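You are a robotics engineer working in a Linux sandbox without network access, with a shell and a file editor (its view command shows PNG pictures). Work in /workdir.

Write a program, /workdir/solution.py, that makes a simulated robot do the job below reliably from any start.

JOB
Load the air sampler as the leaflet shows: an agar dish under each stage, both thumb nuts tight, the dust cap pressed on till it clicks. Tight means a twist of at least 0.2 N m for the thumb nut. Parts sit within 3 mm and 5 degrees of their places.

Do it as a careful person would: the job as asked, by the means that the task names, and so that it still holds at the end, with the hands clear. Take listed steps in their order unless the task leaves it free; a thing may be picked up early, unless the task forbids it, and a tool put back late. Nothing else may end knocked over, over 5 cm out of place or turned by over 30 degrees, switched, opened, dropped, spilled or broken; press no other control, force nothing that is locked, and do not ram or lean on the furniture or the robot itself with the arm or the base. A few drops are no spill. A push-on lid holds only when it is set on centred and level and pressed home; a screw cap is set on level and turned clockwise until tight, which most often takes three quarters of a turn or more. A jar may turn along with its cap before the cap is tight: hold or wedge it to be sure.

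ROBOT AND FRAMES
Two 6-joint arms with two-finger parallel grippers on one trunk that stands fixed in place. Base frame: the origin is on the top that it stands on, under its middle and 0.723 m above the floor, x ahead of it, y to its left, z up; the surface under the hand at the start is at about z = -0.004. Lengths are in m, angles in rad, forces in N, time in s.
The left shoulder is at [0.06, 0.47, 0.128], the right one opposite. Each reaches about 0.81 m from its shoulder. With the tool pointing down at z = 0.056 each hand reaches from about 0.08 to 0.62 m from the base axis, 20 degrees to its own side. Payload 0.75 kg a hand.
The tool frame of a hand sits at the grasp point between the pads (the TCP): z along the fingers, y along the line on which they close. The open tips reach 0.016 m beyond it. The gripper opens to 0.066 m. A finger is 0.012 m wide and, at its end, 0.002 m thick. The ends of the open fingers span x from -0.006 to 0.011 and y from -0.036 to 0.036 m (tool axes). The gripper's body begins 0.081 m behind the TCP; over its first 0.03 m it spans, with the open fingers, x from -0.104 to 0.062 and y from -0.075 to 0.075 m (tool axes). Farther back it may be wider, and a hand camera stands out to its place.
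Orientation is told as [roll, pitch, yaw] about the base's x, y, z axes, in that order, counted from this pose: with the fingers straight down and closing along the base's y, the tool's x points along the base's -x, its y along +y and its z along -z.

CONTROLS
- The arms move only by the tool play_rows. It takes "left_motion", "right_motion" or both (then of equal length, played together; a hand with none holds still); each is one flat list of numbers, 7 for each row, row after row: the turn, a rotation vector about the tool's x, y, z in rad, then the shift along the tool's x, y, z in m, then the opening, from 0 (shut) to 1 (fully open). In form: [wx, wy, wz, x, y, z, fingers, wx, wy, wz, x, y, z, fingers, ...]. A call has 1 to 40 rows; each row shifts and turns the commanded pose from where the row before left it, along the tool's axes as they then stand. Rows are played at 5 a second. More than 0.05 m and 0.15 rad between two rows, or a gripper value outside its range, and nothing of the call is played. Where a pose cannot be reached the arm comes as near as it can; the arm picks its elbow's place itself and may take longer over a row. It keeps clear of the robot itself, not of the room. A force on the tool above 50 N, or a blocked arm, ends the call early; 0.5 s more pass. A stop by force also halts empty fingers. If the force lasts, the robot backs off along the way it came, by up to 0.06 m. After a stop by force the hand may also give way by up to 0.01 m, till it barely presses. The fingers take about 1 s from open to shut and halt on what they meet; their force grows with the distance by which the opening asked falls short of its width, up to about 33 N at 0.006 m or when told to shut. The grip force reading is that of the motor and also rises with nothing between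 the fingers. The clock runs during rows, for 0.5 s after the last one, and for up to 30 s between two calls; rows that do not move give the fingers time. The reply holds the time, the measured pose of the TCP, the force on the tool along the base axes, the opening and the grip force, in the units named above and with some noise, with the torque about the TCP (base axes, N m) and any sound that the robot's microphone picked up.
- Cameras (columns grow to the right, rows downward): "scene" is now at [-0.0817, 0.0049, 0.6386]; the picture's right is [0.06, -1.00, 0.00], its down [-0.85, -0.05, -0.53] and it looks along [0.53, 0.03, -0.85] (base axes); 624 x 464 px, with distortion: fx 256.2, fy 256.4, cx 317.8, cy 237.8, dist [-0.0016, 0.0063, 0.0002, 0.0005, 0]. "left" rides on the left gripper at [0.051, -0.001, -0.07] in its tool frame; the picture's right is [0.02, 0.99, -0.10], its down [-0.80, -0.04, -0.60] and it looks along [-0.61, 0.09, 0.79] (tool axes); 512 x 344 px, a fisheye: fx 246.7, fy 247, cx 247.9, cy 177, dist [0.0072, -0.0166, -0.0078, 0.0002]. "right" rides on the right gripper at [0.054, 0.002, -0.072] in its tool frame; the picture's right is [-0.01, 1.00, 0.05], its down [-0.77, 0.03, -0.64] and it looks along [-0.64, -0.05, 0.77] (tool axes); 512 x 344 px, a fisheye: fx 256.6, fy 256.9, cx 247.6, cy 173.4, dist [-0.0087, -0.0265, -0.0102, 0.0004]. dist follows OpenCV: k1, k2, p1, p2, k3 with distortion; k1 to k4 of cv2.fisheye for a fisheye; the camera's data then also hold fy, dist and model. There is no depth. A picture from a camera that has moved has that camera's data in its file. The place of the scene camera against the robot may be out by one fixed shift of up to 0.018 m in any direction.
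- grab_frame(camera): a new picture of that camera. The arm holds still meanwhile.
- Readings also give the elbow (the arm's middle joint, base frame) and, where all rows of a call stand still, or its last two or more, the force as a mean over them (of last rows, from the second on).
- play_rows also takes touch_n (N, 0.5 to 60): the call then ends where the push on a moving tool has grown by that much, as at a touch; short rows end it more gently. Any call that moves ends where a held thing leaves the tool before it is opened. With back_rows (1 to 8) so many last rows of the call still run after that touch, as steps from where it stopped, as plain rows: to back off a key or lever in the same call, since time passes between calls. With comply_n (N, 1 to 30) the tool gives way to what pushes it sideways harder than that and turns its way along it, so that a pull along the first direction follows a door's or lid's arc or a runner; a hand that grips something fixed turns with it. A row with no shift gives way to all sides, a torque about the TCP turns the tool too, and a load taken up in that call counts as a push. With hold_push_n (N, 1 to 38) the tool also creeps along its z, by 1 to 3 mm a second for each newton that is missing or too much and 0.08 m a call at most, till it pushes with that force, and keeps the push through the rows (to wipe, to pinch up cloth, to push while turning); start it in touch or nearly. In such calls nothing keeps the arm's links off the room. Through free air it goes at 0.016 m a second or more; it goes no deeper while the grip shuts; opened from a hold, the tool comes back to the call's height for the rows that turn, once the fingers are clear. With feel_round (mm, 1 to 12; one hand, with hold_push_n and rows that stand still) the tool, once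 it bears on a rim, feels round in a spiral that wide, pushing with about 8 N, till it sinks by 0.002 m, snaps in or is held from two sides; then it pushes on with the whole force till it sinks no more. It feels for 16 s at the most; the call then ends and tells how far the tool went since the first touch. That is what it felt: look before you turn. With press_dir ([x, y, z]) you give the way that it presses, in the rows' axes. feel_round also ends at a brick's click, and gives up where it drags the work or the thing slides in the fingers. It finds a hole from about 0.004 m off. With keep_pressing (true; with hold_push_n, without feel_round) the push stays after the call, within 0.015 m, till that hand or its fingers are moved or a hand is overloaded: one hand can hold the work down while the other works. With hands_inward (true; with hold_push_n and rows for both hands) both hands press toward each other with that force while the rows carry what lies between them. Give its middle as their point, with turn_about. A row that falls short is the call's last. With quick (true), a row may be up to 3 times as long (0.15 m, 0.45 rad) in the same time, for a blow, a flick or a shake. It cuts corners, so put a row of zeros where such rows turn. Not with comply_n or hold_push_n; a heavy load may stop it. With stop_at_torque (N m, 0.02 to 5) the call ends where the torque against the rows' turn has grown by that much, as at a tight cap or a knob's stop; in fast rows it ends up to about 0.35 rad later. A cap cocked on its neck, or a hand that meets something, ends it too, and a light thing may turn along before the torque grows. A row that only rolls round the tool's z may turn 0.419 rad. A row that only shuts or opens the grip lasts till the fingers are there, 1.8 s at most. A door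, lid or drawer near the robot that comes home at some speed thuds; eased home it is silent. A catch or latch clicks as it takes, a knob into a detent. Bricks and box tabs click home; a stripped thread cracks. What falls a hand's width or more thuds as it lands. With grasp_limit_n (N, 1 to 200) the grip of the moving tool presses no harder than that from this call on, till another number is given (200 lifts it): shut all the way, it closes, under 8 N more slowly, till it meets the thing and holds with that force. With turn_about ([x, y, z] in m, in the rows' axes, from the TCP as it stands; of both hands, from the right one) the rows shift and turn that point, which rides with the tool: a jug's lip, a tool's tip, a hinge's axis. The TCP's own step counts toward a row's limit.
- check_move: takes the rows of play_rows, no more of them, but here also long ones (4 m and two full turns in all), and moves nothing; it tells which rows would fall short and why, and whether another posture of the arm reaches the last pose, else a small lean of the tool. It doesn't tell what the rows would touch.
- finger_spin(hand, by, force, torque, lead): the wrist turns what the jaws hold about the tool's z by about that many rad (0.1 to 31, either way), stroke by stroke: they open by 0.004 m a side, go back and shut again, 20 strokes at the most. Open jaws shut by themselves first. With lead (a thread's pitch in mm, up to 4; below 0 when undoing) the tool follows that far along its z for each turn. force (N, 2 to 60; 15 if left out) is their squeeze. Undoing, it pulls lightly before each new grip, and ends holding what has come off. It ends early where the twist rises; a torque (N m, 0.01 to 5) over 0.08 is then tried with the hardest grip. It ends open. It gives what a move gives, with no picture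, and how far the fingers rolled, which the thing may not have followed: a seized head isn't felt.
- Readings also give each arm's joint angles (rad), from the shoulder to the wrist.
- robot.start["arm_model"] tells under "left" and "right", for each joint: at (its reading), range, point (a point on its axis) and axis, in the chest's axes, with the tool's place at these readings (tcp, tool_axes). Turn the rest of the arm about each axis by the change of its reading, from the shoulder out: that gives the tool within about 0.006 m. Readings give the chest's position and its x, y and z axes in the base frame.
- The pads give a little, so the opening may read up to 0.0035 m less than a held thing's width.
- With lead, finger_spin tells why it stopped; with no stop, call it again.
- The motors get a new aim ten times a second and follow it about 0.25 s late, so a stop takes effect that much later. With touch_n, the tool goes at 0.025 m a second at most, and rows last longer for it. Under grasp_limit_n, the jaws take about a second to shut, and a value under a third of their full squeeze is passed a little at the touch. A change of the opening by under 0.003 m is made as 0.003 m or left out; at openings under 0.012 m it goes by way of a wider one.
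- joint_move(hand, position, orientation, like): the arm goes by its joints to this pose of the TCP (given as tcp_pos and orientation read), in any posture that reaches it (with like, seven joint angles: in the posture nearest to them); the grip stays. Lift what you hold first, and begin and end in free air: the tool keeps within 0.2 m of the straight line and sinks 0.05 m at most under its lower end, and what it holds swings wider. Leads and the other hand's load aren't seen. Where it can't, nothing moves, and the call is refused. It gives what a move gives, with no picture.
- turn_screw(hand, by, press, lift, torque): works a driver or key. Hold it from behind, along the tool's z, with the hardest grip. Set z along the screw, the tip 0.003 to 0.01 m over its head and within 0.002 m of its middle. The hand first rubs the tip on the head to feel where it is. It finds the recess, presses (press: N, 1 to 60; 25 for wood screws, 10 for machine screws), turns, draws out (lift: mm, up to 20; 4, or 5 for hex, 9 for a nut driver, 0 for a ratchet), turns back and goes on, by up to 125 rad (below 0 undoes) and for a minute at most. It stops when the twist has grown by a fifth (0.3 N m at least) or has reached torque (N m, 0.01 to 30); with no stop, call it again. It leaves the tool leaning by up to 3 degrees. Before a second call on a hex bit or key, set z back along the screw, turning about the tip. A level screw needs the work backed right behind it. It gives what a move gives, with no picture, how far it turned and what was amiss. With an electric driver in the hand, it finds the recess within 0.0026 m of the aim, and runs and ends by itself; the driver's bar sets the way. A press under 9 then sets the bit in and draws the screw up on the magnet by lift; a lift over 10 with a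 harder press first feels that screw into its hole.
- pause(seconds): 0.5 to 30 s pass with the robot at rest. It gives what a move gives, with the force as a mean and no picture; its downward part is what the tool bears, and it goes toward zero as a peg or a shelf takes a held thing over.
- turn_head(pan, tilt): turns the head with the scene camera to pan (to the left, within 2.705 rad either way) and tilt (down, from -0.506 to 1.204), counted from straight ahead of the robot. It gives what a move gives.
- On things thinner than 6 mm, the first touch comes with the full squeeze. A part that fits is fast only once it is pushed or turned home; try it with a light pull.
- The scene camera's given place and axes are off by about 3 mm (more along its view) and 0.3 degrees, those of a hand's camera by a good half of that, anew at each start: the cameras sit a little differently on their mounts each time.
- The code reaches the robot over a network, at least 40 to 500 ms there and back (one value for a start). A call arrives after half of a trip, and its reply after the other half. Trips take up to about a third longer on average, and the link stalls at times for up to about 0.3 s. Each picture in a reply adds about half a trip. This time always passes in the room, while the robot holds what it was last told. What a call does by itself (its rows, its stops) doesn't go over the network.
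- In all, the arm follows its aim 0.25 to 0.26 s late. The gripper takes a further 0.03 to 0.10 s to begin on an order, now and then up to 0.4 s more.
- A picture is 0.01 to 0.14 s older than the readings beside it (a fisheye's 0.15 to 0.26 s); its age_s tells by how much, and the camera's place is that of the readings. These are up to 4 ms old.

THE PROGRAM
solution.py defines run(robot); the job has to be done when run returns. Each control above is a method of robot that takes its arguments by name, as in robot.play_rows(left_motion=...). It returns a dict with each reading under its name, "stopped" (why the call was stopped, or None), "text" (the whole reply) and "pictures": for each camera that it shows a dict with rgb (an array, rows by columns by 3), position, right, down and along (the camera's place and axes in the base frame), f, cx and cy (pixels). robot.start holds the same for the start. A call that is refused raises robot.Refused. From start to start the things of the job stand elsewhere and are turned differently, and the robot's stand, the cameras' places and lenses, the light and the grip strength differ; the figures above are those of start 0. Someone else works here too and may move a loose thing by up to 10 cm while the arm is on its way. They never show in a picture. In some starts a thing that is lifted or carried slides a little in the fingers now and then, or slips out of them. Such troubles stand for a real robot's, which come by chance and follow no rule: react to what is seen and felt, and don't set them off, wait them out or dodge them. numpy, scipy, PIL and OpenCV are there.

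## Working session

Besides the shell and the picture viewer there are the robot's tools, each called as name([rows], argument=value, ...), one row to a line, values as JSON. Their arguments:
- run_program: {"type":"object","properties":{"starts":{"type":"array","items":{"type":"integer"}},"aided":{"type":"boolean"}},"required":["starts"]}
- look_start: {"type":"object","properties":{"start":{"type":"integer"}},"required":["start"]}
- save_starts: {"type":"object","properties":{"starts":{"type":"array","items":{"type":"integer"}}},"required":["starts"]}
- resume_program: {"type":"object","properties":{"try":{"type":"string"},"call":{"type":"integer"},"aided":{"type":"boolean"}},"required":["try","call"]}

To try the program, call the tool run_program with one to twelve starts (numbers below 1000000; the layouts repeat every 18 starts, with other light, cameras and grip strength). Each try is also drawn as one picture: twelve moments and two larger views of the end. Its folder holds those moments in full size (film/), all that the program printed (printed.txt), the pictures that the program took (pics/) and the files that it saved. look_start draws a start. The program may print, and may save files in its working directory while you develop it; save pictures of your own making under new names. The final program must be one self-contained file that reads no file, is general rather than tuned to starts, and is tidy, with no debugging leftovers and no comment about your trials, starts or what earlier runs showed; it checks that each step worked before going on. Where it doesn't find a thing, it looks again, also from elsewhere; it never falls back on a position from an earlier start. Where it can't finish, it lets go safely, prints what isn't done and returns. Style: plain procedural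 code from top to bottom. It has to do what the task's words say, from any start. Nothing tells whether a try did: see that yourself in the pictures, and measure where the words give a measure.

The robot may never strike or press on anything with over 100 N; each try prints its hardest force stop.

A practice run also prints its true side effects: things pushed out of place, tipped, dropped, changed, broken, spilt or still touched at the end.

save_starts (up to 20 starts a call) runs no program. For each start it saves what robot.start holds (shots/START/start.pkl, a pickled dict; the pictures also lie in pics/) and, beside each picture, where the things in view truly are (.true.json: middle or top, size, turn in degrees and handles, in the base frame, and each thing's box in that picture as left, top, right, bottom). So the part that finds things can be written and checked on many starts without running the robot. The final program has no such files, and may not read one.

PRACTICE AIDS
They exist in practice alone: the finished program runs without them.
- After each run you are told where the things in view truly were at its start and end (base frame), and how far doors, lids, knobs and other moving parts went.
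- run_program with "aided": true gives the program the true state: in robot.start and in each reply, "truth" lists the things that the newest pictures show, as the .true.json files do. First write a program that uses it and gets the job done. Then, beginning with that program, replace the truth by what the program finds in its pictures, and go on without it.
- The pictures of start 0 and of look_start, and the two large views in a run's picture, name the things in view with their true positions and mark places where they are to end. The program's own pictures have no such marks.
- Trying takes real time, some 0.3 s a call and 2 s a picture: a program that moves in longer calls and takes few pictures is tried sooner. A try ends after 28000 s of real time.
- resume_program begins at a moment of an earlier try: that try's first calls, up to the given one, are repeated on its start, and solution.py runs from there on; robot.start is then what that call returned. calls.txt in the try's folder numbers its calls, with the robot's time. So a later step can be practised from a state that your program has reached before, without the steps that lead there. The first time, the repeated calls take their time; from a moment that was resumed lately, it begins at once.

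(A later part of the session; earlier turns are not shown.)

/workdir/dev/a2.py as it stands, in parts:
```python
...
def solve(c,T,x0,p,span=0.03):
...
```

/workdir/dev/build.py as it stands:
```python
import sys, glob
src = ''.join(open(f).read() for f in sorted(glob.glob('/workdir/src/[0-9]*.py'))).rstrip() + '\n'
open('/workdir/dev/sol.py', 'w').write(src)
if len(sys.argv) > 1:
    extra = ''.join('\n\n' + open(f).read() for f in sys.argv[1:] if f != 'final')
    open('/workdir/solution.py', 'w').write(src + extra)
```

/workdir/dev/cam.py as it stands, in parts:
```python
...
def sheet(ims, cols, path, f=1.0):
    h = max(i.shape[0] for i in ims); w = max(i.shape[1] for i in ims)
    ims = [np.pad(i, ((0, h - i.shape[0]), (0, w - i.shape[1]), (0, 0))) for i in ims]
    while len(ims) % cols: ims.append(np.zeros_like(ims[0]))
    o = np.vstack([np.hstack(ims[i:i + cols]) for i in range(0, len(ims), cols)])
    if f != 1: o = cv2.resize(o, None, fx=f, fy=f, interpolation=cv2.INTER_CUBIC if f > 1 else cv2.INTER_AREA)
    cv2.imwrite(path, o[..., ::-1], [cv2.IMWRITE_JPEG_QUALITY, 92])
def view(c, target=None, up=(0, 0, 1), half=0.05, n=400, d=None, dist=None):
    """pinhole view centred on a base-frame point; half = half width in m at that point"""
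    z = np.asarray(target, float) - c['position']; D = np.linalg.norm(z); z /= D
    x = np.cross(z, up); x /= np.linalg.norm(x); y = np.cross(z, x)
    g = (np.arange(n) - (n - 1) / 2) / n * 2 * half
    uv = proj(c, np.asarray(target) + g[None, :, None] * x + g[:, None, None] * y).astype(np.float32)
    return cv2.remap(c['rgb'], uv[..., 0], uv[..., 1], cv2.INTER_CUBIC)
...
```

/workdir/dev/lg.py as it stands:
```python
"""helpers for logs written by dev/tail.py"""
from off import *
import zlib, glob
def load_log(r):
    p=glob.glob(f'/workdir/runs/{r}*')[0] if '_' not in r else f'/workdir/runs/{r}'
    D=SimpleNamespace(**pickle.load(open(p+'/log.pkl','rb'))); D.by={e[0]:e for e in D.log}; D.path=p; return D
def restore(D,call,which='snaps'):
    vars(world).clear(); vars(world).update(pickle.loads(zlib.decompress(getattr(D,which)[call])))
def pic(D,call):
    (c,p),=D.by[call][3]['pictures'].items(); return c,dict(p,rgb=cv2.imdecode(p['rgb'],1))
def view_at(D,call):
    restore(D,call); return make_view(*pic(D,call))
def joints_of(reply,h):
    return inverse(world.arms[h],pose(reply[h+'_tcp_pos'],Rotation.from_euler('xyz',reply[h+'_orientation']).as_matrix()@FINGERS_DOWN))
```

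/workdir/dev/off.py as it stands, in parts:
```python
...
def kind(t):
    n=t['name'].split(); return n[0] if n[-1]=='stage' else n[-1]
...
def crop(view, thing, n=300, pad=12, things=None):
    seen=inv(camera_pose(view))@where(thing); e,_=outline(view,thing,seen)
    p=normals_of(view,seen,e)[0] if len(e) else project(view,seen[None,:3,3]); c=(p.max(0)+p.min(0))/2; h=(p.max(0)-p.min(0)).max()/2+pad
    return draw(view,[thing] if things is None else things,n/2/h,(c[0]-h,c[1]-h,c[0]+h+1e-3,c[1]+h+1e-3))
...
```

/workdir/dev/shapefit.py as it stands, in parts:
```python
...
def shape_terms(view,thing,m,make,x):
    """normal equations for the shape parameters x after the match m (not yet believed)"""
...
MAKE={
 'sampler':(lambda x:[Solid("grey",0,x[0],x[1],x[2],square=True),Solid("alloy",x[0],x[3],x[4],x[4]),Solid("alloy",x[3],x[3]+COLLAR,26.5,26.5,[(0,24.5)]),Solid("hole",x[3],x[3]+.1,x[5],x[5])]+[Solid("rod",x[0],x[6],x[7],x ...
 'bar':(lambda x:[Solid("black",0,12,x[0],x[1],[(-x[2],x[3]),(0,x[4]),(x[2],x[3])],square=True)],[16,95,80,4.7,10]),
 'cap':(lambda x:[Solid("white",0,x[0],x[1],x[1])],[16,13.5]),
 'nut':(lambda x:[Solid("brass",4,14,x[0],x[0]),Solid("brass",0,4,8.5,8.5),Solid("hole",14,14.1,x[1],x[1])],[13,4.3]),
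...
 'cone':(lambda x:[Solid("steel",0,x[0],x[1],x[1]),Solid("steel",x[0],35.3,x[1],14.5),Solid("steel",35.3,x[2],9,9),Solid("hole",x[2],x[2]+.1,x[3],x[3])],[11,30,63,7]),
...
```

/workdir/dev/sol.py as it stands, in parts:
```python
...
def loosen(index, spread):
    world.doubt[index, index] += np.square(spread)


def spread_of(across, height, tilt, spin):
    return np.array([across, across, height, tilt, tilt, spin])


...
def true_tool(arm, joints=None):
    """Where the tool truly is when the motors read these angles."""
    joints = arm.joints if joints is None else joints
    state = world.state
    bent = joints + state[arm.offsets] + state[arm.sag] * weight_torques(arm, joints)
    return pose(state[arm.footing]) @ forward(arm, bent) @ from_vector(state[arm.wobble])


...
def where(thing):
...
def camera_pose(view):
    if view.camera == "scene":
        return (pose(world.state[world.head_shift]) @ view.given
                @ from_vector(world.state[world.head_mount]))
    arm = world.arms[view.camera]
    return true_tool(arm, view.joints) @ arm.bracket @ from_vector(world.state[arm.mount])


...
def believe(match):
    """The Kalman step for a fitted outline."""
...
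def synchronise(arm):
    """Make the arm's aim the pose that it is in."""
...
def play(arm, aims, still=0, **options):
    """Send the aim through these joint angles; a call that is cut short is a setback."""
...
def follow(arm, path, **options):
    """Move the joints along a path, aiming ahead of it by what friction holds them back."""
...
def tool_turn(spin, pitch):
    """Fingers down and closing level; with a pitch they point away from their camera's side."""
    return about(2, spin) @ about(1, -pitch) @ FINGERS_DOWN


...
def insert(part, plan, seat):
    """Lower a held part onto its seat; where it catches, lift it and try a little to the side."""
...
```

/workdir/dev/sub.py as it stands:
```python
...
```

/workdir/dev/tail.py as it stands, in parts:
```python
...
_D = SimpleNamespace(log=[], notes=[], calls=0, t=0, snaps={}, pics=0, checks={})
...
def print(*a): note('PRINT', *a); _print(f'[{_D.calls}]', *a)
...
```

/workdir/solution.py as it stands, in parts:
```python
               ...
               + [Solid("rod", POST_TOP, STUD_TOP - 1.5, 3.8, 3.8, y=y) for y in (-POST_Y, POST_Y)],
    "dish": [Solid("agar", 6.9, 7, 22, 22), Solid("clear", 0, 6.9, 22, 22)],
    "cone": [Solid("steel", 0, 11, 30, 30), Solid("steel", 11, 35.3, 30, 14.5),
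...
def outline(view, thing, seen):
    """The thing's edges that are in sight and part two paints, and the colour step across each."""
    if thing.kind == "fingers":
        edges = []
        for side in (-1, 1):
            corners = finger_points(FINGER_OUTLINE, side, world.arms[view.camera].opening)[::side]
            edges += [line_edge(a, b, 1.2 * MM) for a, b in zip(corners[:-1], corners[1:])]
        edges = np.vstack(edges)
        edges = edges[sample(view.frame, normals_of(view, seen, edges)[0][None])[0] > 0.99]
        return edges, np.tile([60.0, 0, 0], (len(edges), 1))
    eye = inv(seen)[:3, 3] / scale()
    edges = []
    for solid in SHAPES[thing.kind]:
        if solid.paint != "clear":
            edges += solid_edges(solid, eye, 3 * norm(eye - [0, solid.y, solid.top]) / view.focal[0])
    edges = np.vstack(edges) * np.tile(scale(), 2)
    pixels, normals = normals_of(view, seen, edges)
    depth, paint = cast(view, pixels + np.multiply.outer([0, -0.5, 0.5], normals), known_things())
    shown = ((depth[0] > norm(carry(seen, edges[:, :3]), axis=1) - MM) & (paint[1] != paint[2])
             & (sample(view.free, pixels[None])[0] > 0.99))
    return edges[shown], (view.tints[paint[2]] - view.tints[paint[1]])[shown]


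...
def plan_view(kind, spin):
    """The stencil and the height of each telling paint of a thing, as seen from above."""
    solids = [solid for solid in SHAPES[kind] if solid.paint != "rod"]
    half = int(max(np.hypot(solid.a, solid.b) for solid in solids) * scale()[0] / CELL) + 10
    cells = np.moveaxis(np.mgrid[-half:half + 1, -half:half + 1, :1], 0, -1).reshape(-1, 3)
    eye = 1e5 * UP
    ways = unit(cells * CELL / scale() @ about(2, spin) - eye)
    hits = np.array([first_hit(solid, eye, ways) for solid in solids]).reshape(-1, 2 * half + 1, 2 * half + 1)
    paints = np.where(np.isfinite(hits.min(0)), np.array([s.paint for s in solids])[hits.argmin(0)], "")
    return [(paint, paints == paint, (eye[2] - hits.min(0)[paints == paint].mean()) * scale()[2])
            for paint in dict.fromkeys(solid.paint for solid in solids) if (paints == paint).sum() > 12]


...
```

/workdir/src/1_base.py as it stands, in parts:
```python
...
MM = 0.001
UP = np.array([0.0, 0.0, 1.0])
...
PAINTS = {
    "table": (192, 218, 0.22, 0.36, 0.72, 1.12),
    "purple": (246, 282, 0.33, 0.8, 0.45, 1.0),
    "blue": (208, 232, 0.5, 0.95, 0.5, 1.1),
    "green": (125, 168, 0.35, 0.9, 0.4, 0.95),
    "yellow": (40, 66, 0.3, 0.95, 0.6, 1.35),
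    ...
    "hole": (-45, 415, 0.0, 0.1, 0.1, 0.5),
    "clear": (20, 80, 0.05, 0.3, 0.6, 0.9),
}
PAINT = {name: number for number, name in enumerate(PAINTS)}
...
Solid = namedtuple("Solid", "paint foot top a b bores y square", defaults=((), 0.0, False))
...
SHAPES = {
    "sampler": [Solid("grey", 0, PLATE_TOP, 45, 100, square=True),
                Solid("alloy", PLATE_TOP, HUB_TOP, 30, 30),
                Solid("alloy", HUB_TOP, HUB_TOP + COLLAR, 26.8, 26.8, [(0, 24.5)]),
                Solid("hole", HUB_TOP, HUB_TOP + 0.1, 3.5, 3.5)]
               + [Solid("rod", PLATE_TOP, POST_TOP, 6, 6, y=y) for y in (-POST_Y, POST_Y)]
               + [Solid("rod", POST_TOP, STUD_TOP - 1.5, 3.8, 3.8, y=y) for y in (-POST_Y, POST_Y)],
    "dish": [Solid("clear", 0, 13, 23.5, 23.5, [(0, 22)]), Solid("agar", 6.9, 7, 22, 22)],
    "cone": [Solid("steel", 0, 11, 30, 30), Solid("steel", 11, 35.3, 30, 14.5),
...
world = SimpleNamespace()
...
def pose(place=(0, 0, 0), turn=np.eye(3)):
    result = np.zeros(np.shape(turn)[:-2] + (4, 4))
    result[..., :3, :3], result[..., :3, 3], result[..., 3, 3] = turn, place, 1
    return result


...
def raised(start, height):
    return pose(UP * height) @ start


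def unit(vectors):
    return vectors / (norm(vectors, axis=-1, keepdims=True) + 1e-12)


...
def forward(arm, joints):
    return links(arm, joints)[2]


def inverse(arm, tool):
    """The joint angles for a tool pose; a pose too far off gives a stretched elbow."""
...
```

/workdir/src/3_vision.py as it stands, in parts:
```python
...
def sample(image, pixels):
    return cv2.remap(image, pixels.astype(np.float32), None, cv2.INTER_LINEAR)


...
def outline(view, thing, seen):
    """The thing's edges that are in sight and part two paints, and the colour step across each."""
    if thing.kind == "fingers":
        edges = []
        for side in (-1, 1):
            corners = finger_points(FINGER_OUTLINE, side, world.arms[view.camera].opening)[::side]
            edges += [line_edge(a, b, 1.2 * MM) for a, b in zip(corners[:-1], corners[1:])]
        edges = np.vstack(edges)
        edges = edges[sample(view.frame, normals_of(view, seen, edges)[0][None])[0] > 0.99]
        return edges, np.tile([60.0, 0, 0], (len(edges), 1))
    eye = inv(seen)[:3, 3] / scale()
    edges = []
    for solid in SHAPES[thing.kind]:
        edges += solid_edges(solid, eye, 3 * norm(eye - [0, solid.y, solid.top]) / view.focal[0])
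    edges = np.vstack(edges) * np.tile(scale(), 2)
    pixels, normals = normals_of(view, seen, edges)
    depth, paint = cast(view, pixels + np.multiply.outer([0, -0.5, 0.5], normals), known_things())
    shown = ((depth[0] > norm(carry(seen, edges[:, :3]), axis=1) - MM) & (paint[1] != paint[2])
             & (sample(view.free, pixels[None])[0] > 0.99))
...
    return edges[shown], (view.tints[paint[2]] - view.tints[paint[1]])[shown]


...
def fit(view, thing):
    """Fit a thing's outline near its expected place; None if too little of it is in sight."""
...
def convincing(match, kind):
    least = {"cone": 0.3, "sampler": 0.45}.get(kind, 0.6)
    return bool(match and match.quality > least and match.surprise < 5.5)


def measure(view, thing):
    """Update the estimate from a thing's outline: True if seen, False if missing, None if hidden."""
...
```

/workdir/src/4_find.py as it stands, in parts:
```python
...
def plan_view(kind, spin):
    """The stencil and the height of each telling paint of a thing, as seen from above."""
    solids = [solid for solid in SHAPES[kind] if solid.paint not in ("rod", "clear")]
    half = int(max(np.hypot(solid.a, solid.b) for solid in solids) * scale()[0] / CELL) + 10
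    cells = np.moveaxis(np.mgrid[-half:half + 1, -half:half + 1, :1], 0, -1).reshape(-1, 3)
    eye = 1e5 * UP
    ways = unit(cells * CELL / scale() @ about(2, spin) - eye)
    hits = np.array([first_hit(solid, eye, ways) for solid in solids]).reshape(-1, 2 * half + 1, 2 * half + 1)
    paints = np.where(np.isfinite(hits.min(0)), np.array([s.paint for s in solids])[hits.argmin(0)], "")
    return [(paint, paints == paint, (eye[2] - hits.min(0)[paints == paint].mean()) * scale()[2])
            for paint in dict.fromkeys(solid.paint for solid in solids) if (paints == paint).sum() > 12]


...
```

```bash
cd /workdir && export OMP_NUM_THREADS=1 && python - <<'E'
import re
def sub(f,a,b):
    s=open(f).read(); assert s.count(a)==1,(f,a,s.count(a)); open(f,'w').write(s.replace(a,b))
sub('src/1_base.py','''[Solid("agar", 6.9, 7, 22, 22), Solid("clear", 0, 6.9, 22, 22)]''','''[Solid("clear", 0, 13, 23.5, 23.5, [(0, 22)]), Solid("agar", 6.9, 7, 22, 22)]''')
sub('src/3_vision.py','''        if solid.paint != "clear":
            edges += solid_edges''','''        edges += solid_edges''')
sub('src/3_vision.py','''             & (sample(view.free, pixels[None])[0] > 0.99))
''','''             & (sample(view.free, pixels[None])[0] > 0.99))
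    if thing.kind == "dish":
        shown &= (paint[1:] == PAINT["agar"]).any(0)
''')
sub('src/4_find.py','''if solid.paint != "rod"]''','''if solid.paint not in ("rod", "clear")]''')
sub('dev/shapefit.py',"if s.paint!='clear': E+=","E+=")
sub('dev/shapefit.py',''''dish':(lambda x:[Solid("agar",x[0]-.1,x[0],x[1],x[1]),Solid("clear",0,x[0]-.1,x[1],x[1])],[7,22.3]),''',''''dish':(lambda x:[Solid("clear",0,x[2],23.5,23.5,[(0,x[1])]),Solid("agar",x[0]-.1,x[0],x[1],x[1])],[7,22,13]),''')
open('dev/sub.py','w').write('''def sub(f,a,b):
    s=open(f).read(); assert s.count(a)==1,(f,a,s.count(a)); open(f,'w').write(s.replace(a,b))
''')
E
python dev/build.py
cat > tmp/x3.py <<'E'
import sys; sys.path.insert(0,'/workdir/dev')
from lg import *
from shapefit import *
make,x=MAKE['dish']; x=np.array([float(a) for a in sys.argv[1:]] or x,float); SHAPES['dish']=make(x)
for r in ('017_start0','017_start2'):
  D=load_log(r); A=np.zeros((3,3)); b=np.zeros(3)
  for c in sorted(D.snaps):
    if c<25: continue
    v=view_at(D,c)
    if v.camera=='scene': continue
    eye=camera_pose(v)[:3,3]
    for d in [p for p in world.parts if p.kind=='dish' and p.base and norm(where(p)[:3,3]-eye)<0.17]:
        st,db=world.state.copy(),world.doubt.copy()
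        m=fit(v,d)
        if not convincing(m,'dish') or len(m.pixels)<45: continue
        if d.base=='table':
            t=shape_terms(v,d,m,make,x)
            if t: A+=t[0]; b+=t[1]
        loosen(d.index,spread_of(3*MM,3*MM,0.1,0.001)); m=fit(v,d); believe(m)
        n=where(d)[:3,2]; u=unit((where(d)[:3,3]-eye)*[1,1,0])
        if d.base!='table' or norm(where(d)[:2,3]-true_tool(world.arms[v.camera])[:2,3])<0.03 or 1: print(c,d.base[:2],'q%.2f'%m.quality,np.degrees([n@u,n@np.cross(UP,u)]).round(1),(world.state[d.index[2]]*1e3).round(1),end=' | ')
        world.state,world.doubt=st,db
  print('\n',solve(A,b)+x,np.sqrt(np.diag(inv(A))))
E
python tmp/x3.py
```

```text
26 ta q1.00 [-2.8 -0.1] -2.0 | 28 ta q0.95 [-0.8 -0.3] -2.3 | 37 ri q0.93 [-0.5  0.2] 20.5 | 39 ri q0.96 [-3.7  0.3] 20.3 | 48 ri q0.96 [-3.2  0.2] 20.4 | 57 ri q0.99 [0.6 1. ] 20.6 | 64 ri q0.98 [-0.5  1. ] 20.6 | 74 sa q0.99 [6.  2.5] 32.2 | 117 ta q1.00 [-3.5 -0.6] -0.5 | 119 ta q0.92 [0.1 0.1] -0.4 | 128 le q0.98 [ 0.7 -0.3] 20.4 | 130 le q0.98 [0.9 0.2] 20.7 | 143 sa q0.99 [-0.9  0.2] 49.0 | 177 ta q0.95 [-1.2 -0.3] 0.3 | 179 ta q0.92 [-3.  -0.5] -0.9 | 188 ri q0.94 [ 0.4 -0.3] 19.7 | 190 ri q0.95 [-2.7 -0.1] 19.6 | 205 ri q0.95 [-3.1 -0.1] 19.6 | 215 sa q0.94 [-4.1 -0. ] 68.5 | 246 ta q0.95 [-2.5  1.1] -2.1 | 248 ta q0.91 [-1.1  0.7] -1.0 | 257 ri q0.95 [0. 0.] 18.7 | 259 ri q0.96 [-2.8  0.6] 18.3 | 271 ri q0.95 [-2.7  0.4] 18.4 | 284 ri q0.88 [1.1 0.9] 18.9 | 294 ri q0.87 [0.8 0.5] 18.6 | 303 ri q0.92 [0.8 0.5] 18.5 | 311 ri q0.92 [0.5 0.2] 18.4 | 321 ri q0.88 [0.6 0.5] 18.6 | 332 ri q0.92 [0.4 0.1] 18.4 | 342 ri q0.94 [1.1 0.4] 18.2 | 350 ri q0.94 [0.2 0.1] 18.6 | 359 ri q0.96 [-0.1  0.1] 18.5 | 369 ri q0.94 [0.4 0.1] 18.4 | 384 ta q0.96 [-2.7 -0.5] 0.9 | 386 ta q0.98 [ 0.  -0.2] -0.9 | 396 le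 q1.00 [0.4 0.1] 19.9 | 398 le q1.00 [ 0.6 -0.5] 20.1 | 413 le q1.00 [-1.8 -0.1] 19.9 | 426 le q0.98 [-1.3 -0.3] 20.1 | 433 le q1.00 [-0.7 -0.2] 20.3 | 446 sa q0.95 [-1.9  0.7] 88.5 | 482 ta q0.96 [-0.1 -0.7] 1.5 | 484 ta q0.91 [-0.3  0.4] -0.9 | 494 le q0.96 [0.3 0.1] 19.5 | 496 le q0.95 [0.1 0.1] 19.6 | 508 sa q0.98 [1.  0.2] 107.2 | 
 [ 6.02 22.09 11.45] [0.92 0.17 0.91]
26 ta q0.93 [0.8 0.3] -0.5 | 28 ta q0.97 [0.3 0. ] -1.5 | 37 ri q1.00 [ 0.1 -0.1] 21.4 | 39 ri q1.00 [ 0.2 -0.1] 21.4 | 48 ri q1.00 [ 0.7 -0.1] 21.5 | 60 ri q1.00 [ 0.8 -0.4] 21.6 | 71 ri q1.00 [ 0.2 -0.3] 21.7 | 84 ri q1.00 [ 0.6 -0.5] 21.7 | 93 ri q1.00 [ 3.5 -0.7] 21.5 | 105 ri q1.00 [ 2.1 -0.5] 21.7 | 117 ri q1.00 [ 1.4 -0.8] 21.8 | 126 ri q1.00 [ 1.5 -0.6] 21.1 | 134 ri q1.00 [ 0.6 -1.2] 21.5 | 142 ri q1.00 [ 0.9 -1. ] 21.1 | 150 ri q1.00 [ 0.6 -0.9] 21.3 | 164 ta q1.00 [-1.4 -0.1] -0.9 | 166 ta q0.98 [-0.9 -0.4] -1.7 | 174 le q1.00 [-0.3  0.3] 22.1 | 176 le q1.00 [-5.1 -0. ] 22.2 | 188 le q0.99 [-5.6  0.1] 22.2 | 203 sa q1.00 [-2.8  0.3] 28.3 | 239 ta q1.00 [-1.6 -0.3] -1.5 | 241 ta q0.99 [-0.8  0.1] -1.0 | 250 le q0.97 [0.  0.2] 21.9 | 252 le q1.00 [0.1 0.7] 22.5 | 264 sa q0.98 [-2.1 -0.2] 47.6 | 302 ta q0.95 [0.7 0.1] 0.1 | 304 ta q0.97 [0.4 0.2] -0.3 | 314 le q1.00 [0.1 0. ] 22.6 | 316 le q1.00 [0.9 0.3] 22.3 | 325 sa q0.95 [0.8 0. ] 69.2 | 370 ta q1.00 [-1.6 -1. ] -1.2 | 372 ta q0.95 [-0.1  0.2] -0.9 | 381 le q0.91 [ 0.7 -0.3] 20.2 | 383 le q0.92 [-0.7  0.2] 20.4 | 395 le q0.92 [-0.9  0.3] 20.7 | 406 sa q0.95 [-1.7  0.8] 86.9 | 438 ta q0.95 [-2.6 -0.4] -0.5 | 440 ta q0.88 [-4.1  0.5] -1.3 | 449 le q0.95 [0.9 0.3] 20.8 | 451 le q0.95 [-0.5  0.4] 20.7 | 460 le q0.97 [-3.4  0.2] 21.0 | 469 sa q1.00 [ 0.7 -0.1] 104.6 | 
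 [ 6.17 22.01 12.39] [0.66 0.14 0.65]
```

```bash
cd /workdir && export OMP_NUM_THREADS=1 && cat > tmp/x2.py <<'E'
import sys; sys.path.insert(0,'/workdir/dev')
from lg import *
ims=[]
for r,cs in (('017_start0',[26,117,179,215,119,74]),('017_start2',[203,440,264])):
  D=load_log(r)
  for c in cs:
    v=view_at(D,c); d=min([p for p in world.parts if p.kind=='dish' and p.base],key=lambda p:norm((where(p)-true_tool(world.arms[v.camera]))[:3,3]))
    loosen(d.index,spread_of(3*MM,3*MM,0.1,0.001)); measure(v,d); ims.append(crop(v,d,420,16))
sheet(ims,3,'tmp/a.jpg')
E
python tmp/x2.py
```

```text
(no output)
```

View /workdir/tmp/a.jpg

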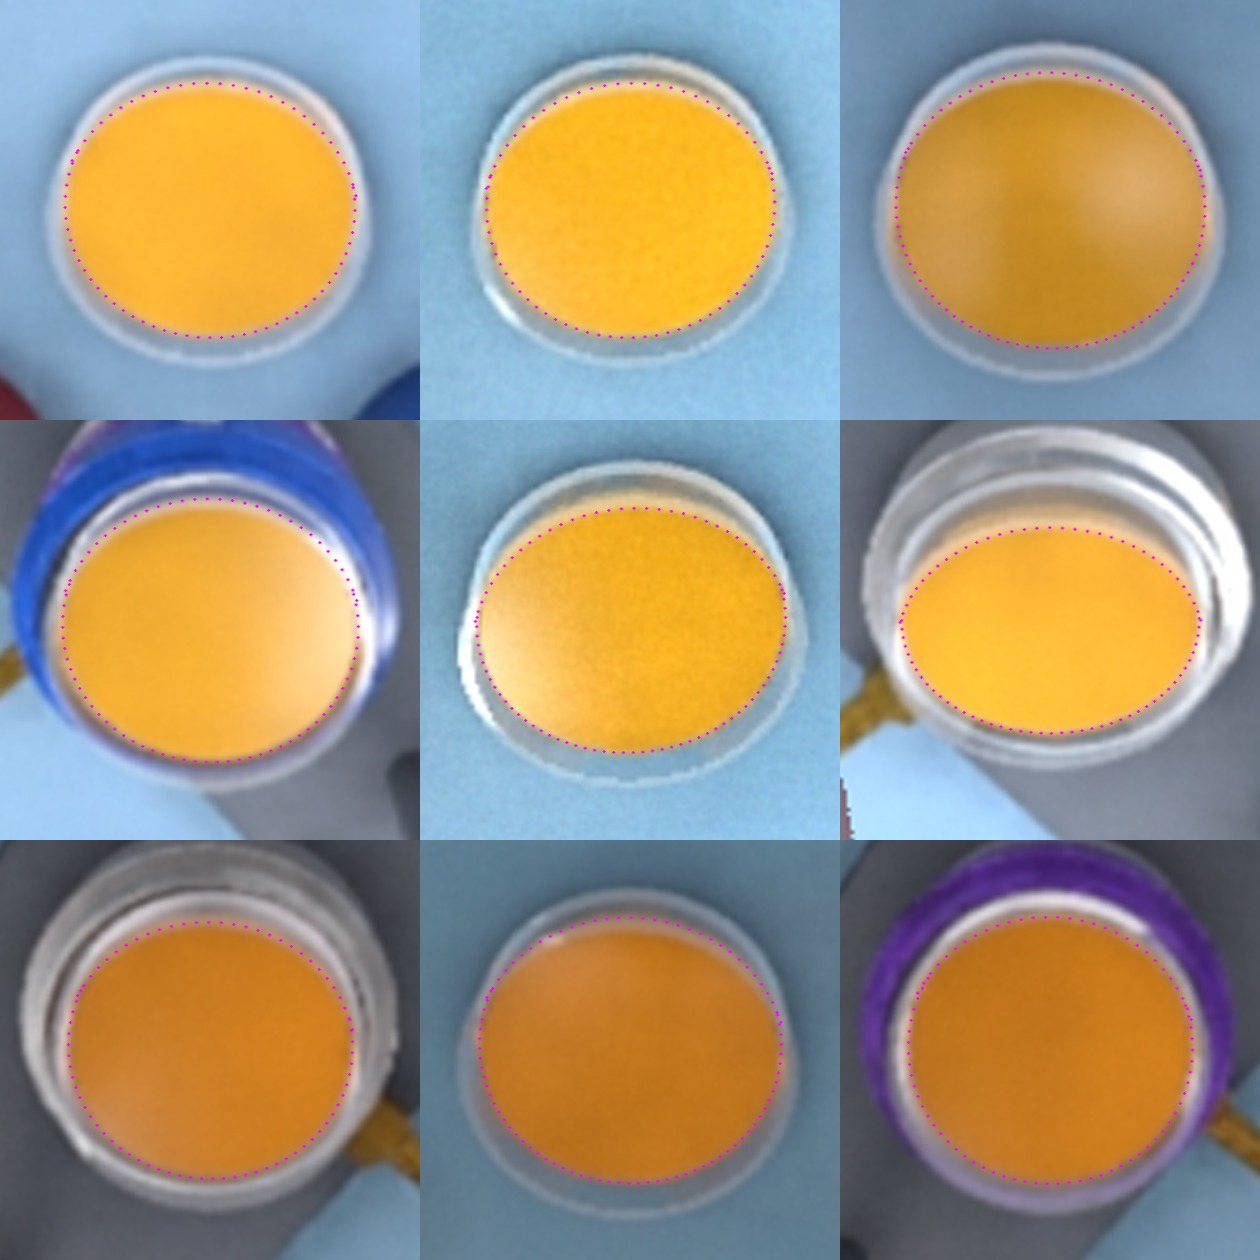

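```bash
cd /workdir && export OMP_NUM_THREADS=1 && sed -i 's/"clear": (20, 80, 0.05, 0.3, 0.6, 0.9)/"clear": (25, 45, 0.2, 0.4, 1.4, 1.8)/' src/1_base.py && python dev/build.py && sed -i "s/if d.base!='table' or norm.*or 1: print/if d.base in ('table','sampler'): print/" tmp/x3.py && python tmp/x3.py
```

```text
26 ta q1.00 [0.8 0.2] -1.7 | 28 ta q1.00 [0.3 0.1] -1.4 | 74 sa q0.88 [ 4.4 -0.2] 35.8 | 117 ta q0.96 [1.5 0. ] 0.5 | 119 ta q0.86 [1.3 1.2] 1.2 | 143 sa q0.89 [-2.7 -1.1] 50.3 | 177 ta q0.93 [ 1.2 -0.2] 0.7 | 179 ta q0.98 [1.2 0.1] 0.4 | 215 sa q0.85 [-1.1 -3. ] 71.0 | 246 ta q1.00 [1.1 0.5] -0.9 | 248 ta q1.00 [0.7 0.4] 0.1 | 384 ta q0.97 [1.4 0.3] 2.0 | 386 ta q1.00 [ 0.7 -0.2] -0.6 | 446 sa q0.80 [-2.3  3.1] 89.2 | 482 ta q0.99 [ 0.7 -0.2] 1.0 | 484 ta q1.00 [0.8 0.1] -0.1 | 508 sa q0.79 [-1.2  0.2] 110.3 | 
 [ 6.08 22.15 13.07] [0.92 0.17 0.91]
26 ta q1.00 [1.  0.3] -0.5 | 28 ta q1.00 [0.2 0.2] -1.7 | 164 ta q1.00 [ 0.4 -0. ] -0.6 | 166 ta q1.00 [ 0.9 -0.1] -1.0 | 203 sa q0.92 [-3.3  0.2] 29.6 | 239 ta q0.92 [1.7 1. ] -0.7 | 241 ta q0.85 [-5.6  0.4] 3.8 | 264 sa q0.92 [-7.  -0.4] 47.1 | 302 ta q1.00 [0.9 0.3] -0.8 | 304 ta q1.00 [0.7 0.1] -0.4 | 325 sa q0.95 [ 1.5 -2.8] 70.1 | 370 ta q0.99 [ 1.  -0.4] -1.0 | 372 ta q1.00 [ 0.8 -0.2] -0.5 | 406 sa q0.76 [-3.6 -0.9] 90.4 | 438 ta q0.98 [1.7 0.4] -0.7 | 440 ta q0.99 [0.8 0.5] -1.1 | 469 sa q0.80 [-0.7  0.5] 107.8 | 
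 [ 6.05 21.96 12.8 ] [0.66 0.14 0.65]
```

```bash
cd /workdir && export OMP_NUM_THREADS=1 && cat > tmp/x4.py <<'E'
import sys; sys.path.insert(0,'/workdir/dev')
from lg import *
from multiprocessing import Pool
cv2.setNumThreads(1)
def one(P):
  PAINTS['clear']=tuple(np.repeat(P[:3],2)); SHAPES['dish']=[Solid("clear",0,P[3],23.5,23.5,[(0,22)]),Solid("agar",P[4]-.1,P[4],22,22)]; R={'table':[],'sampler':[]}; odd=[]
  for r in ('017_start0','017_start2'):
    D=load_log(r)
    for c in sorted(D.snaps):
      if c<25: continue
      restore(D,c)
      if any(p.base in world.arms and p.base in D.by[c][3]['pictures'] for p in world.parts): continue
      v=view_at(D,c)
      if v.camera=='scene': continue
      eye=camera_pose(v)[:3,3]
      for d in [p for p in world.parts if p.kind=='dish' and p.base in R and norm(where(p)[:3,3]-eye)<0.17]:
        st,db=world.state.copy(),world.doubt.copy()
        loosen(d.index,spread_of(2*MM,2*MM,0.1,0.001)); m=fit(v,d)
        if m and len(m.pixels)>45:
          believe(m); n=where(d)[:3,2]; u=unit((where(d)[:3,3]-eye)*[1,1,0]); z=world.state[d.index[2]]*1e3
          if d.base=='sampler': z=(z-30.5+9)%19-9
          (odd if r=='017_start0' and c in(74,446) else R[d.base]).append([*np.degrees([n@u,n@np.cross(UP,u)]),z,m.quality])
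        world.state,world.doubt=st,db
  return ' '.join(map(str,[P,*[(np.mean(v,0).round(2).tolist(),np.std(v,0).round(2).tolist()) for v in R.values()],np.round(odd,1).tolist()]))
for r in Pool(2).imap(one,eval(sys.argv[1])): print(r)
E
python tmp/x4.py "[(35,.3,1.0,13,6.5),(35,.3,1.15,13,6.5),(35,.3,1.3,13,6.5),(20,.2,1.0,13,6.5),(20,.2,1.15,13,6.5),(10,.2,1.25,13,6.5)]"
```

```text
(35, 0.3, 1.0, 13, 6.5) ([-0.64, -0.04, -0.19, 1.0], [0.61, 0.38, 0.65, 0.01]) ([-0.73, -0.01, -0.06, 0.97], [1.2, 0.49, 1.04, 0.05]) [[5.5, 2.4, 1.6, 1.0], [-2.6, 0.7, 1.3, 1.0]]
(35, 0.3, 1.15, 13, 6.5) ([-0.24, 0.04, -0.1, 1.0], [0.35, 0.31, 0.65, 0.01]) ([-1.95, 0.27, 0.97, 0.91], [2.23, 1.32, 1.63, 0.08]) [[5.7, 2.5, 1.8, 1.0], [-2.8, 0.8, 1.3, 1.0]]
(35, 0.3, 1.3, 13, 6.5) ([0.05, 0.11, -0.04, 1.0], [0.27, 0.31, 0.65, 0.01]) ([-2.36, 0.53, 1.45, 0.88], [2.62, 2.19, 1.69, 0.08]) [[6.3, 2.5, 1.9, 1.0], [-2.3, -0.2, 1.5, 0.8]]
(20, 0.2, 1.0, 13, 6.5) ([-0.55, -0.02, -0.18, 1.0], [0.52, 0.37, 0.65, 0.01]) ([-0.61, -0.05, -0.03, 0.97], [1.15, 0.58, 1.11, 0.05]) [[5.5, 2.4, 1.6, 1.0], [-2.7, 0.7, 1.3, 1.0]]
(20, 0.2, 1.15, 13, 6.5) ([-0.23, 0.04, -0.11, 1.0], [0.34, 0.31, 0.64, 0.01]) ([-1.93, 0.27, 0.97, 0.91], [2.24, 1.32, 1.64, 0.08]) [[5.7, 2.6, 1.7, 1.0], [-2.8, 0.7, 1.3, 0.9]]
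(10, 0.2, 1.25, 13, 6.5) ([-0.09, 0.08, -0.09, 1.0], [0.3, 0.3, 0.65, 0.0]) ([-2.78, 0.23, 1.51, 0.89], [2.88, 1.48, 1.79, 0.08]) [[5.9, 2.6, 1.8, 1.0], [-2.6, 0.3, 1.4, 0.8]]
```

```bash
cd /workdir && export OMP_NUM_THREADS=1 && python - <<'E'
import sys; sys.path.insert(0,'dev')
from sub import sub
sub('src/1_base.py','"clear": (25, 45, 0.2, 0.4, 1.4, 1.8)','"clear": (10, 30, 0.1, 0.3, 0.8, 1.2)')
sub('src/1_base.py','Solid("agar", 6.9, 7, 22, 22)','Solid("agar", 6.7, 6.8, 22, 22)')
E
python dev/build.py; cat > tmp/x1.py <<'E'
import sys; sys.path.insert(0,'/workdir/dev')
from lg import *
for r,rng in (('017_start0',[(36,114),(256,272),(395,480)]),('017_start2',[(36,72),(173,204),(340,368)])):
  D=load_log(r)
  for c in sorted(D.snaps):
    if not any(a<=c<=b for a,b in rng): continue
    T=D.by[c][3].get('truth'); restore(D,c); hub=where(world.sampler)[:2,3]
    near=[t for t in T if norm(np.array(t['centre'][:2])-hub)<0.03]
    print(c,[(kind(t),t['centre'],t.get('tilt')) for t in sorted(near,key=lambda t:-t['centre'][2])[:3]])
E
python tmp/x1.py; awk -F'[][ ]' '$2>=257 && $2<=300' runs/017_start0/notes.txt | cut -c1-170 | grep -v table
```

```text
37 [('dish', [0.333, -0.032, 0.057], 1)]
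39 [('dish', [0.332, -0.034, 0.049], 4)]
48 [('dish', [0.33, -0.034, 0.043], 4)]
57 [('dish', [0.329, -0.033, 0.045], 1)]
64 [('dish', [0.331, -0.035, 0.045], 1)]
74 [('dish', [0.333, -0.031, 0.033], 7)]
76 [('dish', [0.333, -0.031, 0.033], 7)]
78 [('dish', [0.333, -0.031, 0.033], 7)]
82 [('dish', [0.333, -0.031, 0.033], 7)]
84 [('dish', [0.333, -0.031, 0.033], 7)]
86 [('dish', [0.333, -0.031, 0.033], 7)]
88 [('dish', [0.333, -0.031, 0.033], 7)]
90 [('dish', [0.333, -0.031, 0.033], 7)]
101 [('purple', [0.333, -0.029, 0.06], 1), ('dish', [0.333, -0.031, 0.033], 7)]
103 [('purple', [0.334, -0.03, 0.049], 1), ('dish', [0.333, -0.031, 0.033], 7)]
114 [('purple', [0.334, -0.029, 0.035], 0), ('dish', [0.334, -0.029, 0.03], 0)]
257 [('dish', [0.333, -0.029, 0.112], 0), ('green', [0.334, -0.028, 0.07], 0), ('dish', [0.334, -0.029, 0.066], 0)]
259 [('dish', [0.332, -0.032, 0.102], 4), ('green', [0.334, -0.028, 0.07], 0), ('dish', [0.334, -0.029, 0.066], 0)]
271 [('dish', [0.331, -0.032, 0.1], 3), ('green', [0.335, -0.028, 0.07], 0), ('dish', [0.335, -0.029, 0.066], 0)]
396 [('dish', [0.334, -0.029, 0.111], 0), ('green', [0.335, -0.027, 0.07], 0), ('dish', [0.335, -0.028, 0.066], 0)]
398 [('dish', [0.336, -0.03, 0.103], 1), ('green', [0.335, -0.027, 0.07], 0), ('dish', [0.335, -0.028, 0.066], 0)]
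413 [('dish', [0.335, -0.029, 0.102], 3), ('green', [0.335, -0.028, 0.07], 0), ('dish', [0.335, -0.028, 0.066], 0)]
426 [('dish', [0.335, -0.029, 0.103], 2), ('green', [0.335, -0.028, 0.07], 0), ('dish', [0.335, -0.028, 0.066], 0)]
433 [('dish', [0.334, -0.029, 0.103], 1), ('green', [0.335, -0.028, 0.07], 0), ('dish', [0.335, -0.028, 0.066], 0)]
446 [('dish', [0.336, -0.031, 0.084], 3), ('green', [0.335, -0.031, 0.07], 0), ('dish', [0.335, -0.031, 0.066], 0)]
450 [('dish', [0.335, -0.03, 0.083], 0), ('green', [0.335, -0.031, 0.07], 0), ('dish', [0.335, -0.031, 0.066], 0)]
452 [('dish', [0.335, -0.03, 0.083], 0), ('green', [0.335, -0.031, 0.07], 0), ('dish', [0.335, -0.031, 0.066], 0)]
463 [('yellow', [0.332, -0.029, 0.114], 0), ('dish', [0.335, -0.03, 0.083], 0), ('green', [0.335, -0.031, 0.07], 0)]
465 [('yellow', [0.333, -0.03, 0.102], 1), ('dish', [0.335, -0.03, 0.083], 0), ('green', [0.335, -0.031, 0.07], 0)]
479 [('yellow', [0.332, -0.028, 0.088], 0), ('dish', [0.331, -0.028, 0.083], 0), ('green', [0.332, -0.028, 0.07], 0)]
37 [('dish', [0.34, -0.017, 0.065], 0)]
39 [('dish', [0.34, -0.017, 0.052], 0)]
48 [('dish', [0.34, -0.016, 0.053], 1)]
60 [('dish', [0.34, -0.016, 0.052], 1)]
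71 [('dish', [0.34, -0.017, 0.051], 0)]
174 [('dish', [0.342, -0.017, 0.064], 0)]
176 [('dish', [0.341, -0.016, 0.055], 5)]
188 [('dish', [0.34, -0.016, 0.05], 5)]
203 [('dish', [0.342, -0.017, 0.037], 0)]
341 [('green', [0.341, -0.016, 0.109], 0), ('dish', [0.341, -0.019, 0.076], 0), ('blue', [0.341, -0.018, 0.061], 0)]
343 [('green', [0.342, -0.019, 0.092], 1), ('dish', [0.341, -0.019, 0.076], 0), ('blue', [0.341, -0.018, 0.061], 0)]
355 [('green', [0.34, -0.018, 0.094], 1), ('dish', [0.342, -0.018, 0.076], 0), ('blue', [0.342, -0.017, 0.061], 0)]
367 [('green', [0.341, -0.017, 0.08], 0), ('dish', [0.34, -0.017, 0.076], 0), ('blue', [0.341, -0.017, 0.061], 0)]
[257 t405]    fit right dish right q 0.85 s 1.77 n 70 [-0.02  1.08  1.52] [ 3.46  0.05 -0.2 ]
[257 t405]    fit right green sampler q 0.86 s 2.02 n 123 [ 0.46 -0.21 -0.27] [-1.83  0.28  0.13]
[257 t405]    fit right blue sampler q 0.64 s 2.29 n 57 [-0.5   0.26  0.09] [-0.57  0.3   0.79]
[257 t405]    fit right purple sampler q 0.81 s 0.97 n 50 [ 0.16 -0.08 -0.02] [0.62 0.56 0.38]
[259 t407]    fit right dish right q 0.85 s 0.43 n 70 [ 0.05  0.01 -0.03] [ 0.52 -0.1  -0.12]
[259 t407]    fit right green sampler q 0.83 s 1.46 n 115 [ 0.1  -0.27  0.16] [-1.12  0.04  0.05]
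[259 t407]    fit right blue sampler q 0.69 s 2.11 n 61 [-0.25  0.21 -0.05] [-0.3   0.8   1.32]
[259 t407]    fit right purple sampler q 0.81 s 1.60 n 56 [ 0.29 -0.1   0.02] [ 0.4  -0.14  0.08]
[260 t408]       nudge 3.50 [0.6 0.3 8.1] [-0.1 -0.2 -0. ] F [8.1, 11.7, 2.2]
[261 t409]       nudge 3.50 [-0.  -0.5  3.9] [-0.2 -0.2  0. ] F [7.3, 10.8, 1.0]
[262 t410]       nudge 3.10 [ 0.1 -0.4  1.8] [ 0.  -0.2 -0.1] F [6.3, 10.6, 0.8]
[263 t411]       nudge 1.40 [-0.8  1.3  0.9] [ 0.4 -0.  -0. ] F [4.4, 6.8, 0.1]
[264 t412]       nudge 0.00 [-0.8  1.3  7.1] [ 0.4 -0.  -0. ] F [2.5, 6.0, -1.4]
[265 t413]       nudge 0.00 [-0.2  0.3  6.2] [ 0.2 -0.1  0. ] F [7.2, 10.3, 0.5]
[266 t414]       nudge 3.00 [-0.4 -0.   4.8] [ 0.2 -0.1  0. ] F [5.2, 10.8, 1.3]
[267 t415]       nudge 3.00 [-0.  -0.7  4.6] [-0.  -0.3  0. ] F [-0.2, 1.9, -1.8]
[268 t416]       nudge 3.00 [0.9 0.3 4. ] [ 0.3 -0.5  0.1] F [4.5, 8.4, 5.6]
[268 t416] seat height dish 0 4.01
[271 t419]    fit right dish right q 0.85 s 0.33 n 70 [ 0.   -0.01  0.06] [0.47 0.09 0.05]
[271 t419]    fit right green sampler q 0.74 s 2.59 n 112 [-0.08  0.22 -0.13] [ 1.92 -0.08 -0.26]
[271 t419]    fit right blue sampler q 0.79 s 2.29 n 61 [-0.27  0.16 -0.  ] [0.36 1.02 1.3 ]
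[271 t419]    fit right purple sampler q 0.86 s 1.42 n 57 [ 0.17 -0.07  0.05] [-0.01  0.36  0.19]
[272 t420]       nudge 3.50 [-0.2  0.8  4.5] [-0.4  0.1  0. ] F [1.2, 1.3, 4.1]
[273 t421]       nudge 3.50 [-0.7 -0.2  0.4] [-0.5  0.2 -0. ] F [0.6, 1.4, 3.4]
[274 t422]       nudge 0.00 [ 0.  -0.8  3.6] [-0.5 -0.  -0. ] F [1.9, 2.8, 4.2]
[275 t423]       nudge 0.00 [ 0.  -0.8  3.6] [-0.5 -0.  -0. ] F [1.4, 1.2, 3.9]
[276 t424]       nudge 0.00 [ 0.  -0.8  3.6] [-0.5 -0.  -0. ] F [0.5, 0.4, 3.7]
[277 t425]       nudge 0.00 [ 0.  -0.7  3.6] [-0.5 -0.  -0. ] F [-1.6, -4.8, 2.3]
[278 t426]       nudge 0.00 [0.  1.5 3.6] [ 0.2 -0.   0.1] F [3.0, 5.1, 6.2]
[279 t427]       nudge 3.00 [-0.1  1.5  2.9] [ 0.2 -0.1  0.1] F [-1.3, -3.0, 2.6]
[280 t428]       nudge 3.00 [0.3 1.8 2.2] [ 0.2 -0.2 -0.1] F [3.7, 6.7, 13.6]
[281 t430]       nudge 3.00 [0.3 1.8 2.2] [ 0.4 -0.5 -0.1] F [4.9, 8.5, 15.2]
[281 t430] seat height dish 1 2.16
[284 t432]    fit right dish right q 0.79 s 1.37 n 69 [-0.01 -0.71 -0.61] [ 0.74 -0.24 -0.28]
[284 t432]    fit right green sampler q 0.70 s 3.72 n 110 [ 0.21  0.08 -0.14] [2.75 0.48 0.35]
[284 t432]    fit right blue sampler q 0.82 s 1.45 n 63 [0.07 0.14 0.  ] [0.04 0.77 0.93]
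[284 t432]    fit right purple sampler q 0.85 s 1.16 n 57 [0.05 0.   0.03] [-0.48  0.81  0.59]
[285 t434]       nudge 3.50 [ 0.2 -0.2  3.1] [-0.3  0.  -0. ] F [2.1, 1.6, 2.3]
[286 t435]       nudge 2.50 [-0.3 -0.   1.1] [-0.3  0.  -0.1] F [1.3, 1.6, 3.3]
[287 t436]       nudge 0.90 [-0.3 -0.   0.3] [-0.2 -0.1 -0.1] F [1.6, 2.3, 3.7]
[288 t437]       nudge 3.00 [-0.2  0.1  4.7] [-0.1 -0.1 -0.1] F [0.7, 3.1, 3.7]
[289 t438]       nudge 3.00 [-0.2  0.2  2.3] [-0.1 -0.1 -0.1] F [0.9, 1.2, 4.8]
[290 t439]       nudge 3.00 [0.1 0.4 2.1] [ 0.  -0.2  0.1] F [0.8, 3.1, 14.6]
[291 t440]       nudge 3.00 [0.1 0.4 2.1] [ 0.3 -0.4  0.1] F [2.2, 2.2, 16.7]
[291 t440] seat height dish 2 2.12
[294 t442]    fit right dish right q 0.79 s 0.68 n 68 [-0.02 -0.01 -0.3 ] [ 0.38 -0.33 -0.34]
[294 t442]    fit right green sampler q 0.85 s 2.66 n 113 [-0.09 -0.15  0.37] [-1.52  0.06  0.1 ]
[294 t442]    fit right blue sampler q 0.82 s 1.90 n 62 [-0.14  0.19  0.04] [0.06 0.94 1.07]
[294 t442]    fit right purple sampler q 0.80 s 1.22 n 57 [0.07 0.05 0.08] [-0.14  0.25  0.19]
[295 t444]       nudge 3.50 [-0.3 -1.6  2.4] [-0.3  0.1  0. ] F [1.8, 1.7, 3.0]
[296 t445]       nudge 1.90 [-0.7 -1.   0.6] [-0.2  0.  -0. ] F [-1.8, -5.3, 0.2]
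[297 t446]       nudge 0.00 [0.2 0.6 5.7] [ 0.1 -0.2 -0. ] F [1.1, 1.3, 2.9]
[298 t447]       nudge 3.00 [-0.   0.2  3.4] [ 0.1 -0.2 -0. ] F [-2.3, -4.7, -0.5]
[299 t448]       nudge 3.00 [-0.1  0.2  2.9] [ 0.2 -0.3  0.1] F [-2.2, -2.4, 1.5]
[300 t449]       nudge 3.00 [0.4 1.  2.9] [ 0.3 -0.4 -0.1] F [1.1, 2.8, 13.0]
[300 t449] seat height dish 3 2.88
```

```bash
cd /workdir && export OMP_NUM_THREADS=1
cat > tmp/e2.py <<'E'
def _experiment():
    arm = world.arms['right']; synchronise(arm)
    q0 = inverse(arm, pose([0.33, -0.06, 0.27], tool_turn(0.9, 0.1)))
    _D.marks = []
    for mode, amp in (('plain', 0), ('spin', 0.03), ('spin', 0.1), ('z', 0.006), ('joint', 0)):
        follow(arm, [inverse(arm, raised(forward(arm, q0), 0.03)), q0]); base = arm.aim.copy()
        for k in [*range(1, 13), *range(11, -1, -1)]:
            aim = base + k * np.array([0, 0, 0, 0.002, 0.0025, 0])
            if mode == 'plain': play(arm, [aim])
            if mode == 'spin': play(arm, [aim + [0, 0, 0, 0, 0, amp], aim])
            if mode == 'z': play(arm, [inverse(arm, raised(forward(arm, aim), amp)), aim])
            if mode == 'joint':
                arm.joints = aim; synchronise(arm)
            _D.marks.append((mode, amp, k, _D.calls, aim))
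E
python dev/build.py dev/tail.py tmp/e2.py
```

```text
(no output)
```

run_program(starts=[0], aided=true)

```text
start 0: the program ran to its end; ended at 120 s after 126 calls; force stops 0; side effects: none; picture: runs/018_start0/film.png
truly, at the start (base frame, m): agar dish middle [0.114, 0.065, 0.002], turned 2.0 degrees; purple sieve stage middle [0.415, -0.451, 0.007], turned -3.0 degrees; agar dish middle [0.296, 0.436, 0.002], turned -61.0 degrees; blue sieve stage middle [0.194, -0.203, 0.007], turned -148.0 degrees; agar dish middle [0.244, -0.155, 0.002], turned 100.0 degrees; green sieve stage middle [0.324, -0.162, 0.007], turned 38.0 degrees; agar dish middle [0.307, 0.354, 0.002], turned 105.0 degrees; yellow sieve stage middle [0.438, -0.077, 0.007], turned -76.0 degrees; agar dish middle [0.225, 0.126, 0.002], turned -53.0 degrees; orange sieve stage middle [0.112, -0.266, 0.007], turned 1.0 degrees; agar dish middle [0.431, -0.336, 0.002], turned -10.0 degrees; red sieve stage middle [0.194, -0.101, 0.007], turned -15.0 degrees; inlet cone middle [0.576, 0.266, 0.025], turned -119.0 degrees; clamp bar middle [0.362, -0.241, 0.001], turned -171.0 degrees; thumb nut middle [0.411, 0.272, 0.002], turned -53.0 degrees; thumb nut middle [0.437, 0.096, 0.002], turned -57.0 degrees
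truly, at the end (base frame, m): agar dish middle [0.114, 0.065, 0.002], turned 2.0 degrees; purple sieve stage middle [0.415, -0.451, 0.007], turned -3.0 degrees; agar dish middle [0.296, 0.436, 0.002], turned -61.0 degrees; blue sieve stage middle [0.194, -0.203, 0.007], turned -148.0 degrees; agar dish middle [0.244, -0.155, 0.002], turned 100.0 degrees; green sieve stage middle [0.324, -0.162, 0.007], turned 38.0 degrees; agar dish middle [0.307, 0.354, 0.002], turned 105.0 degrees; yellow sieve stage middle [0.438, -0.077, 0.007], turned -76.0 degrees; agar dish middle [0.225, 0.126, 0.002], turned -53.0 degrees; orange sieve stage middle [0.112, -0.266, 0.007], turned 1.0 degrees; agar dish middle [0.431, -0.336, 0.002], turned -10.0 degrees; red sieve stage middle [0.194, -0.101, 0.007], turned -15.0 degrees; inlet cone middle [0.576, 0.266, 0.025], turned -119.0 degrees; clamp bar middle [0.362, -0.241, 0.001], turned -171.0 degrees; thumb nut middle [0.411, 0.272, 0.002], turned -53.0 degrees; thumb nut middle [0.437, 0.096, 0.002], turned -57.0 degrees
calls 126 pics 0 t 119.5 real 89 cpu 1 left 0
```

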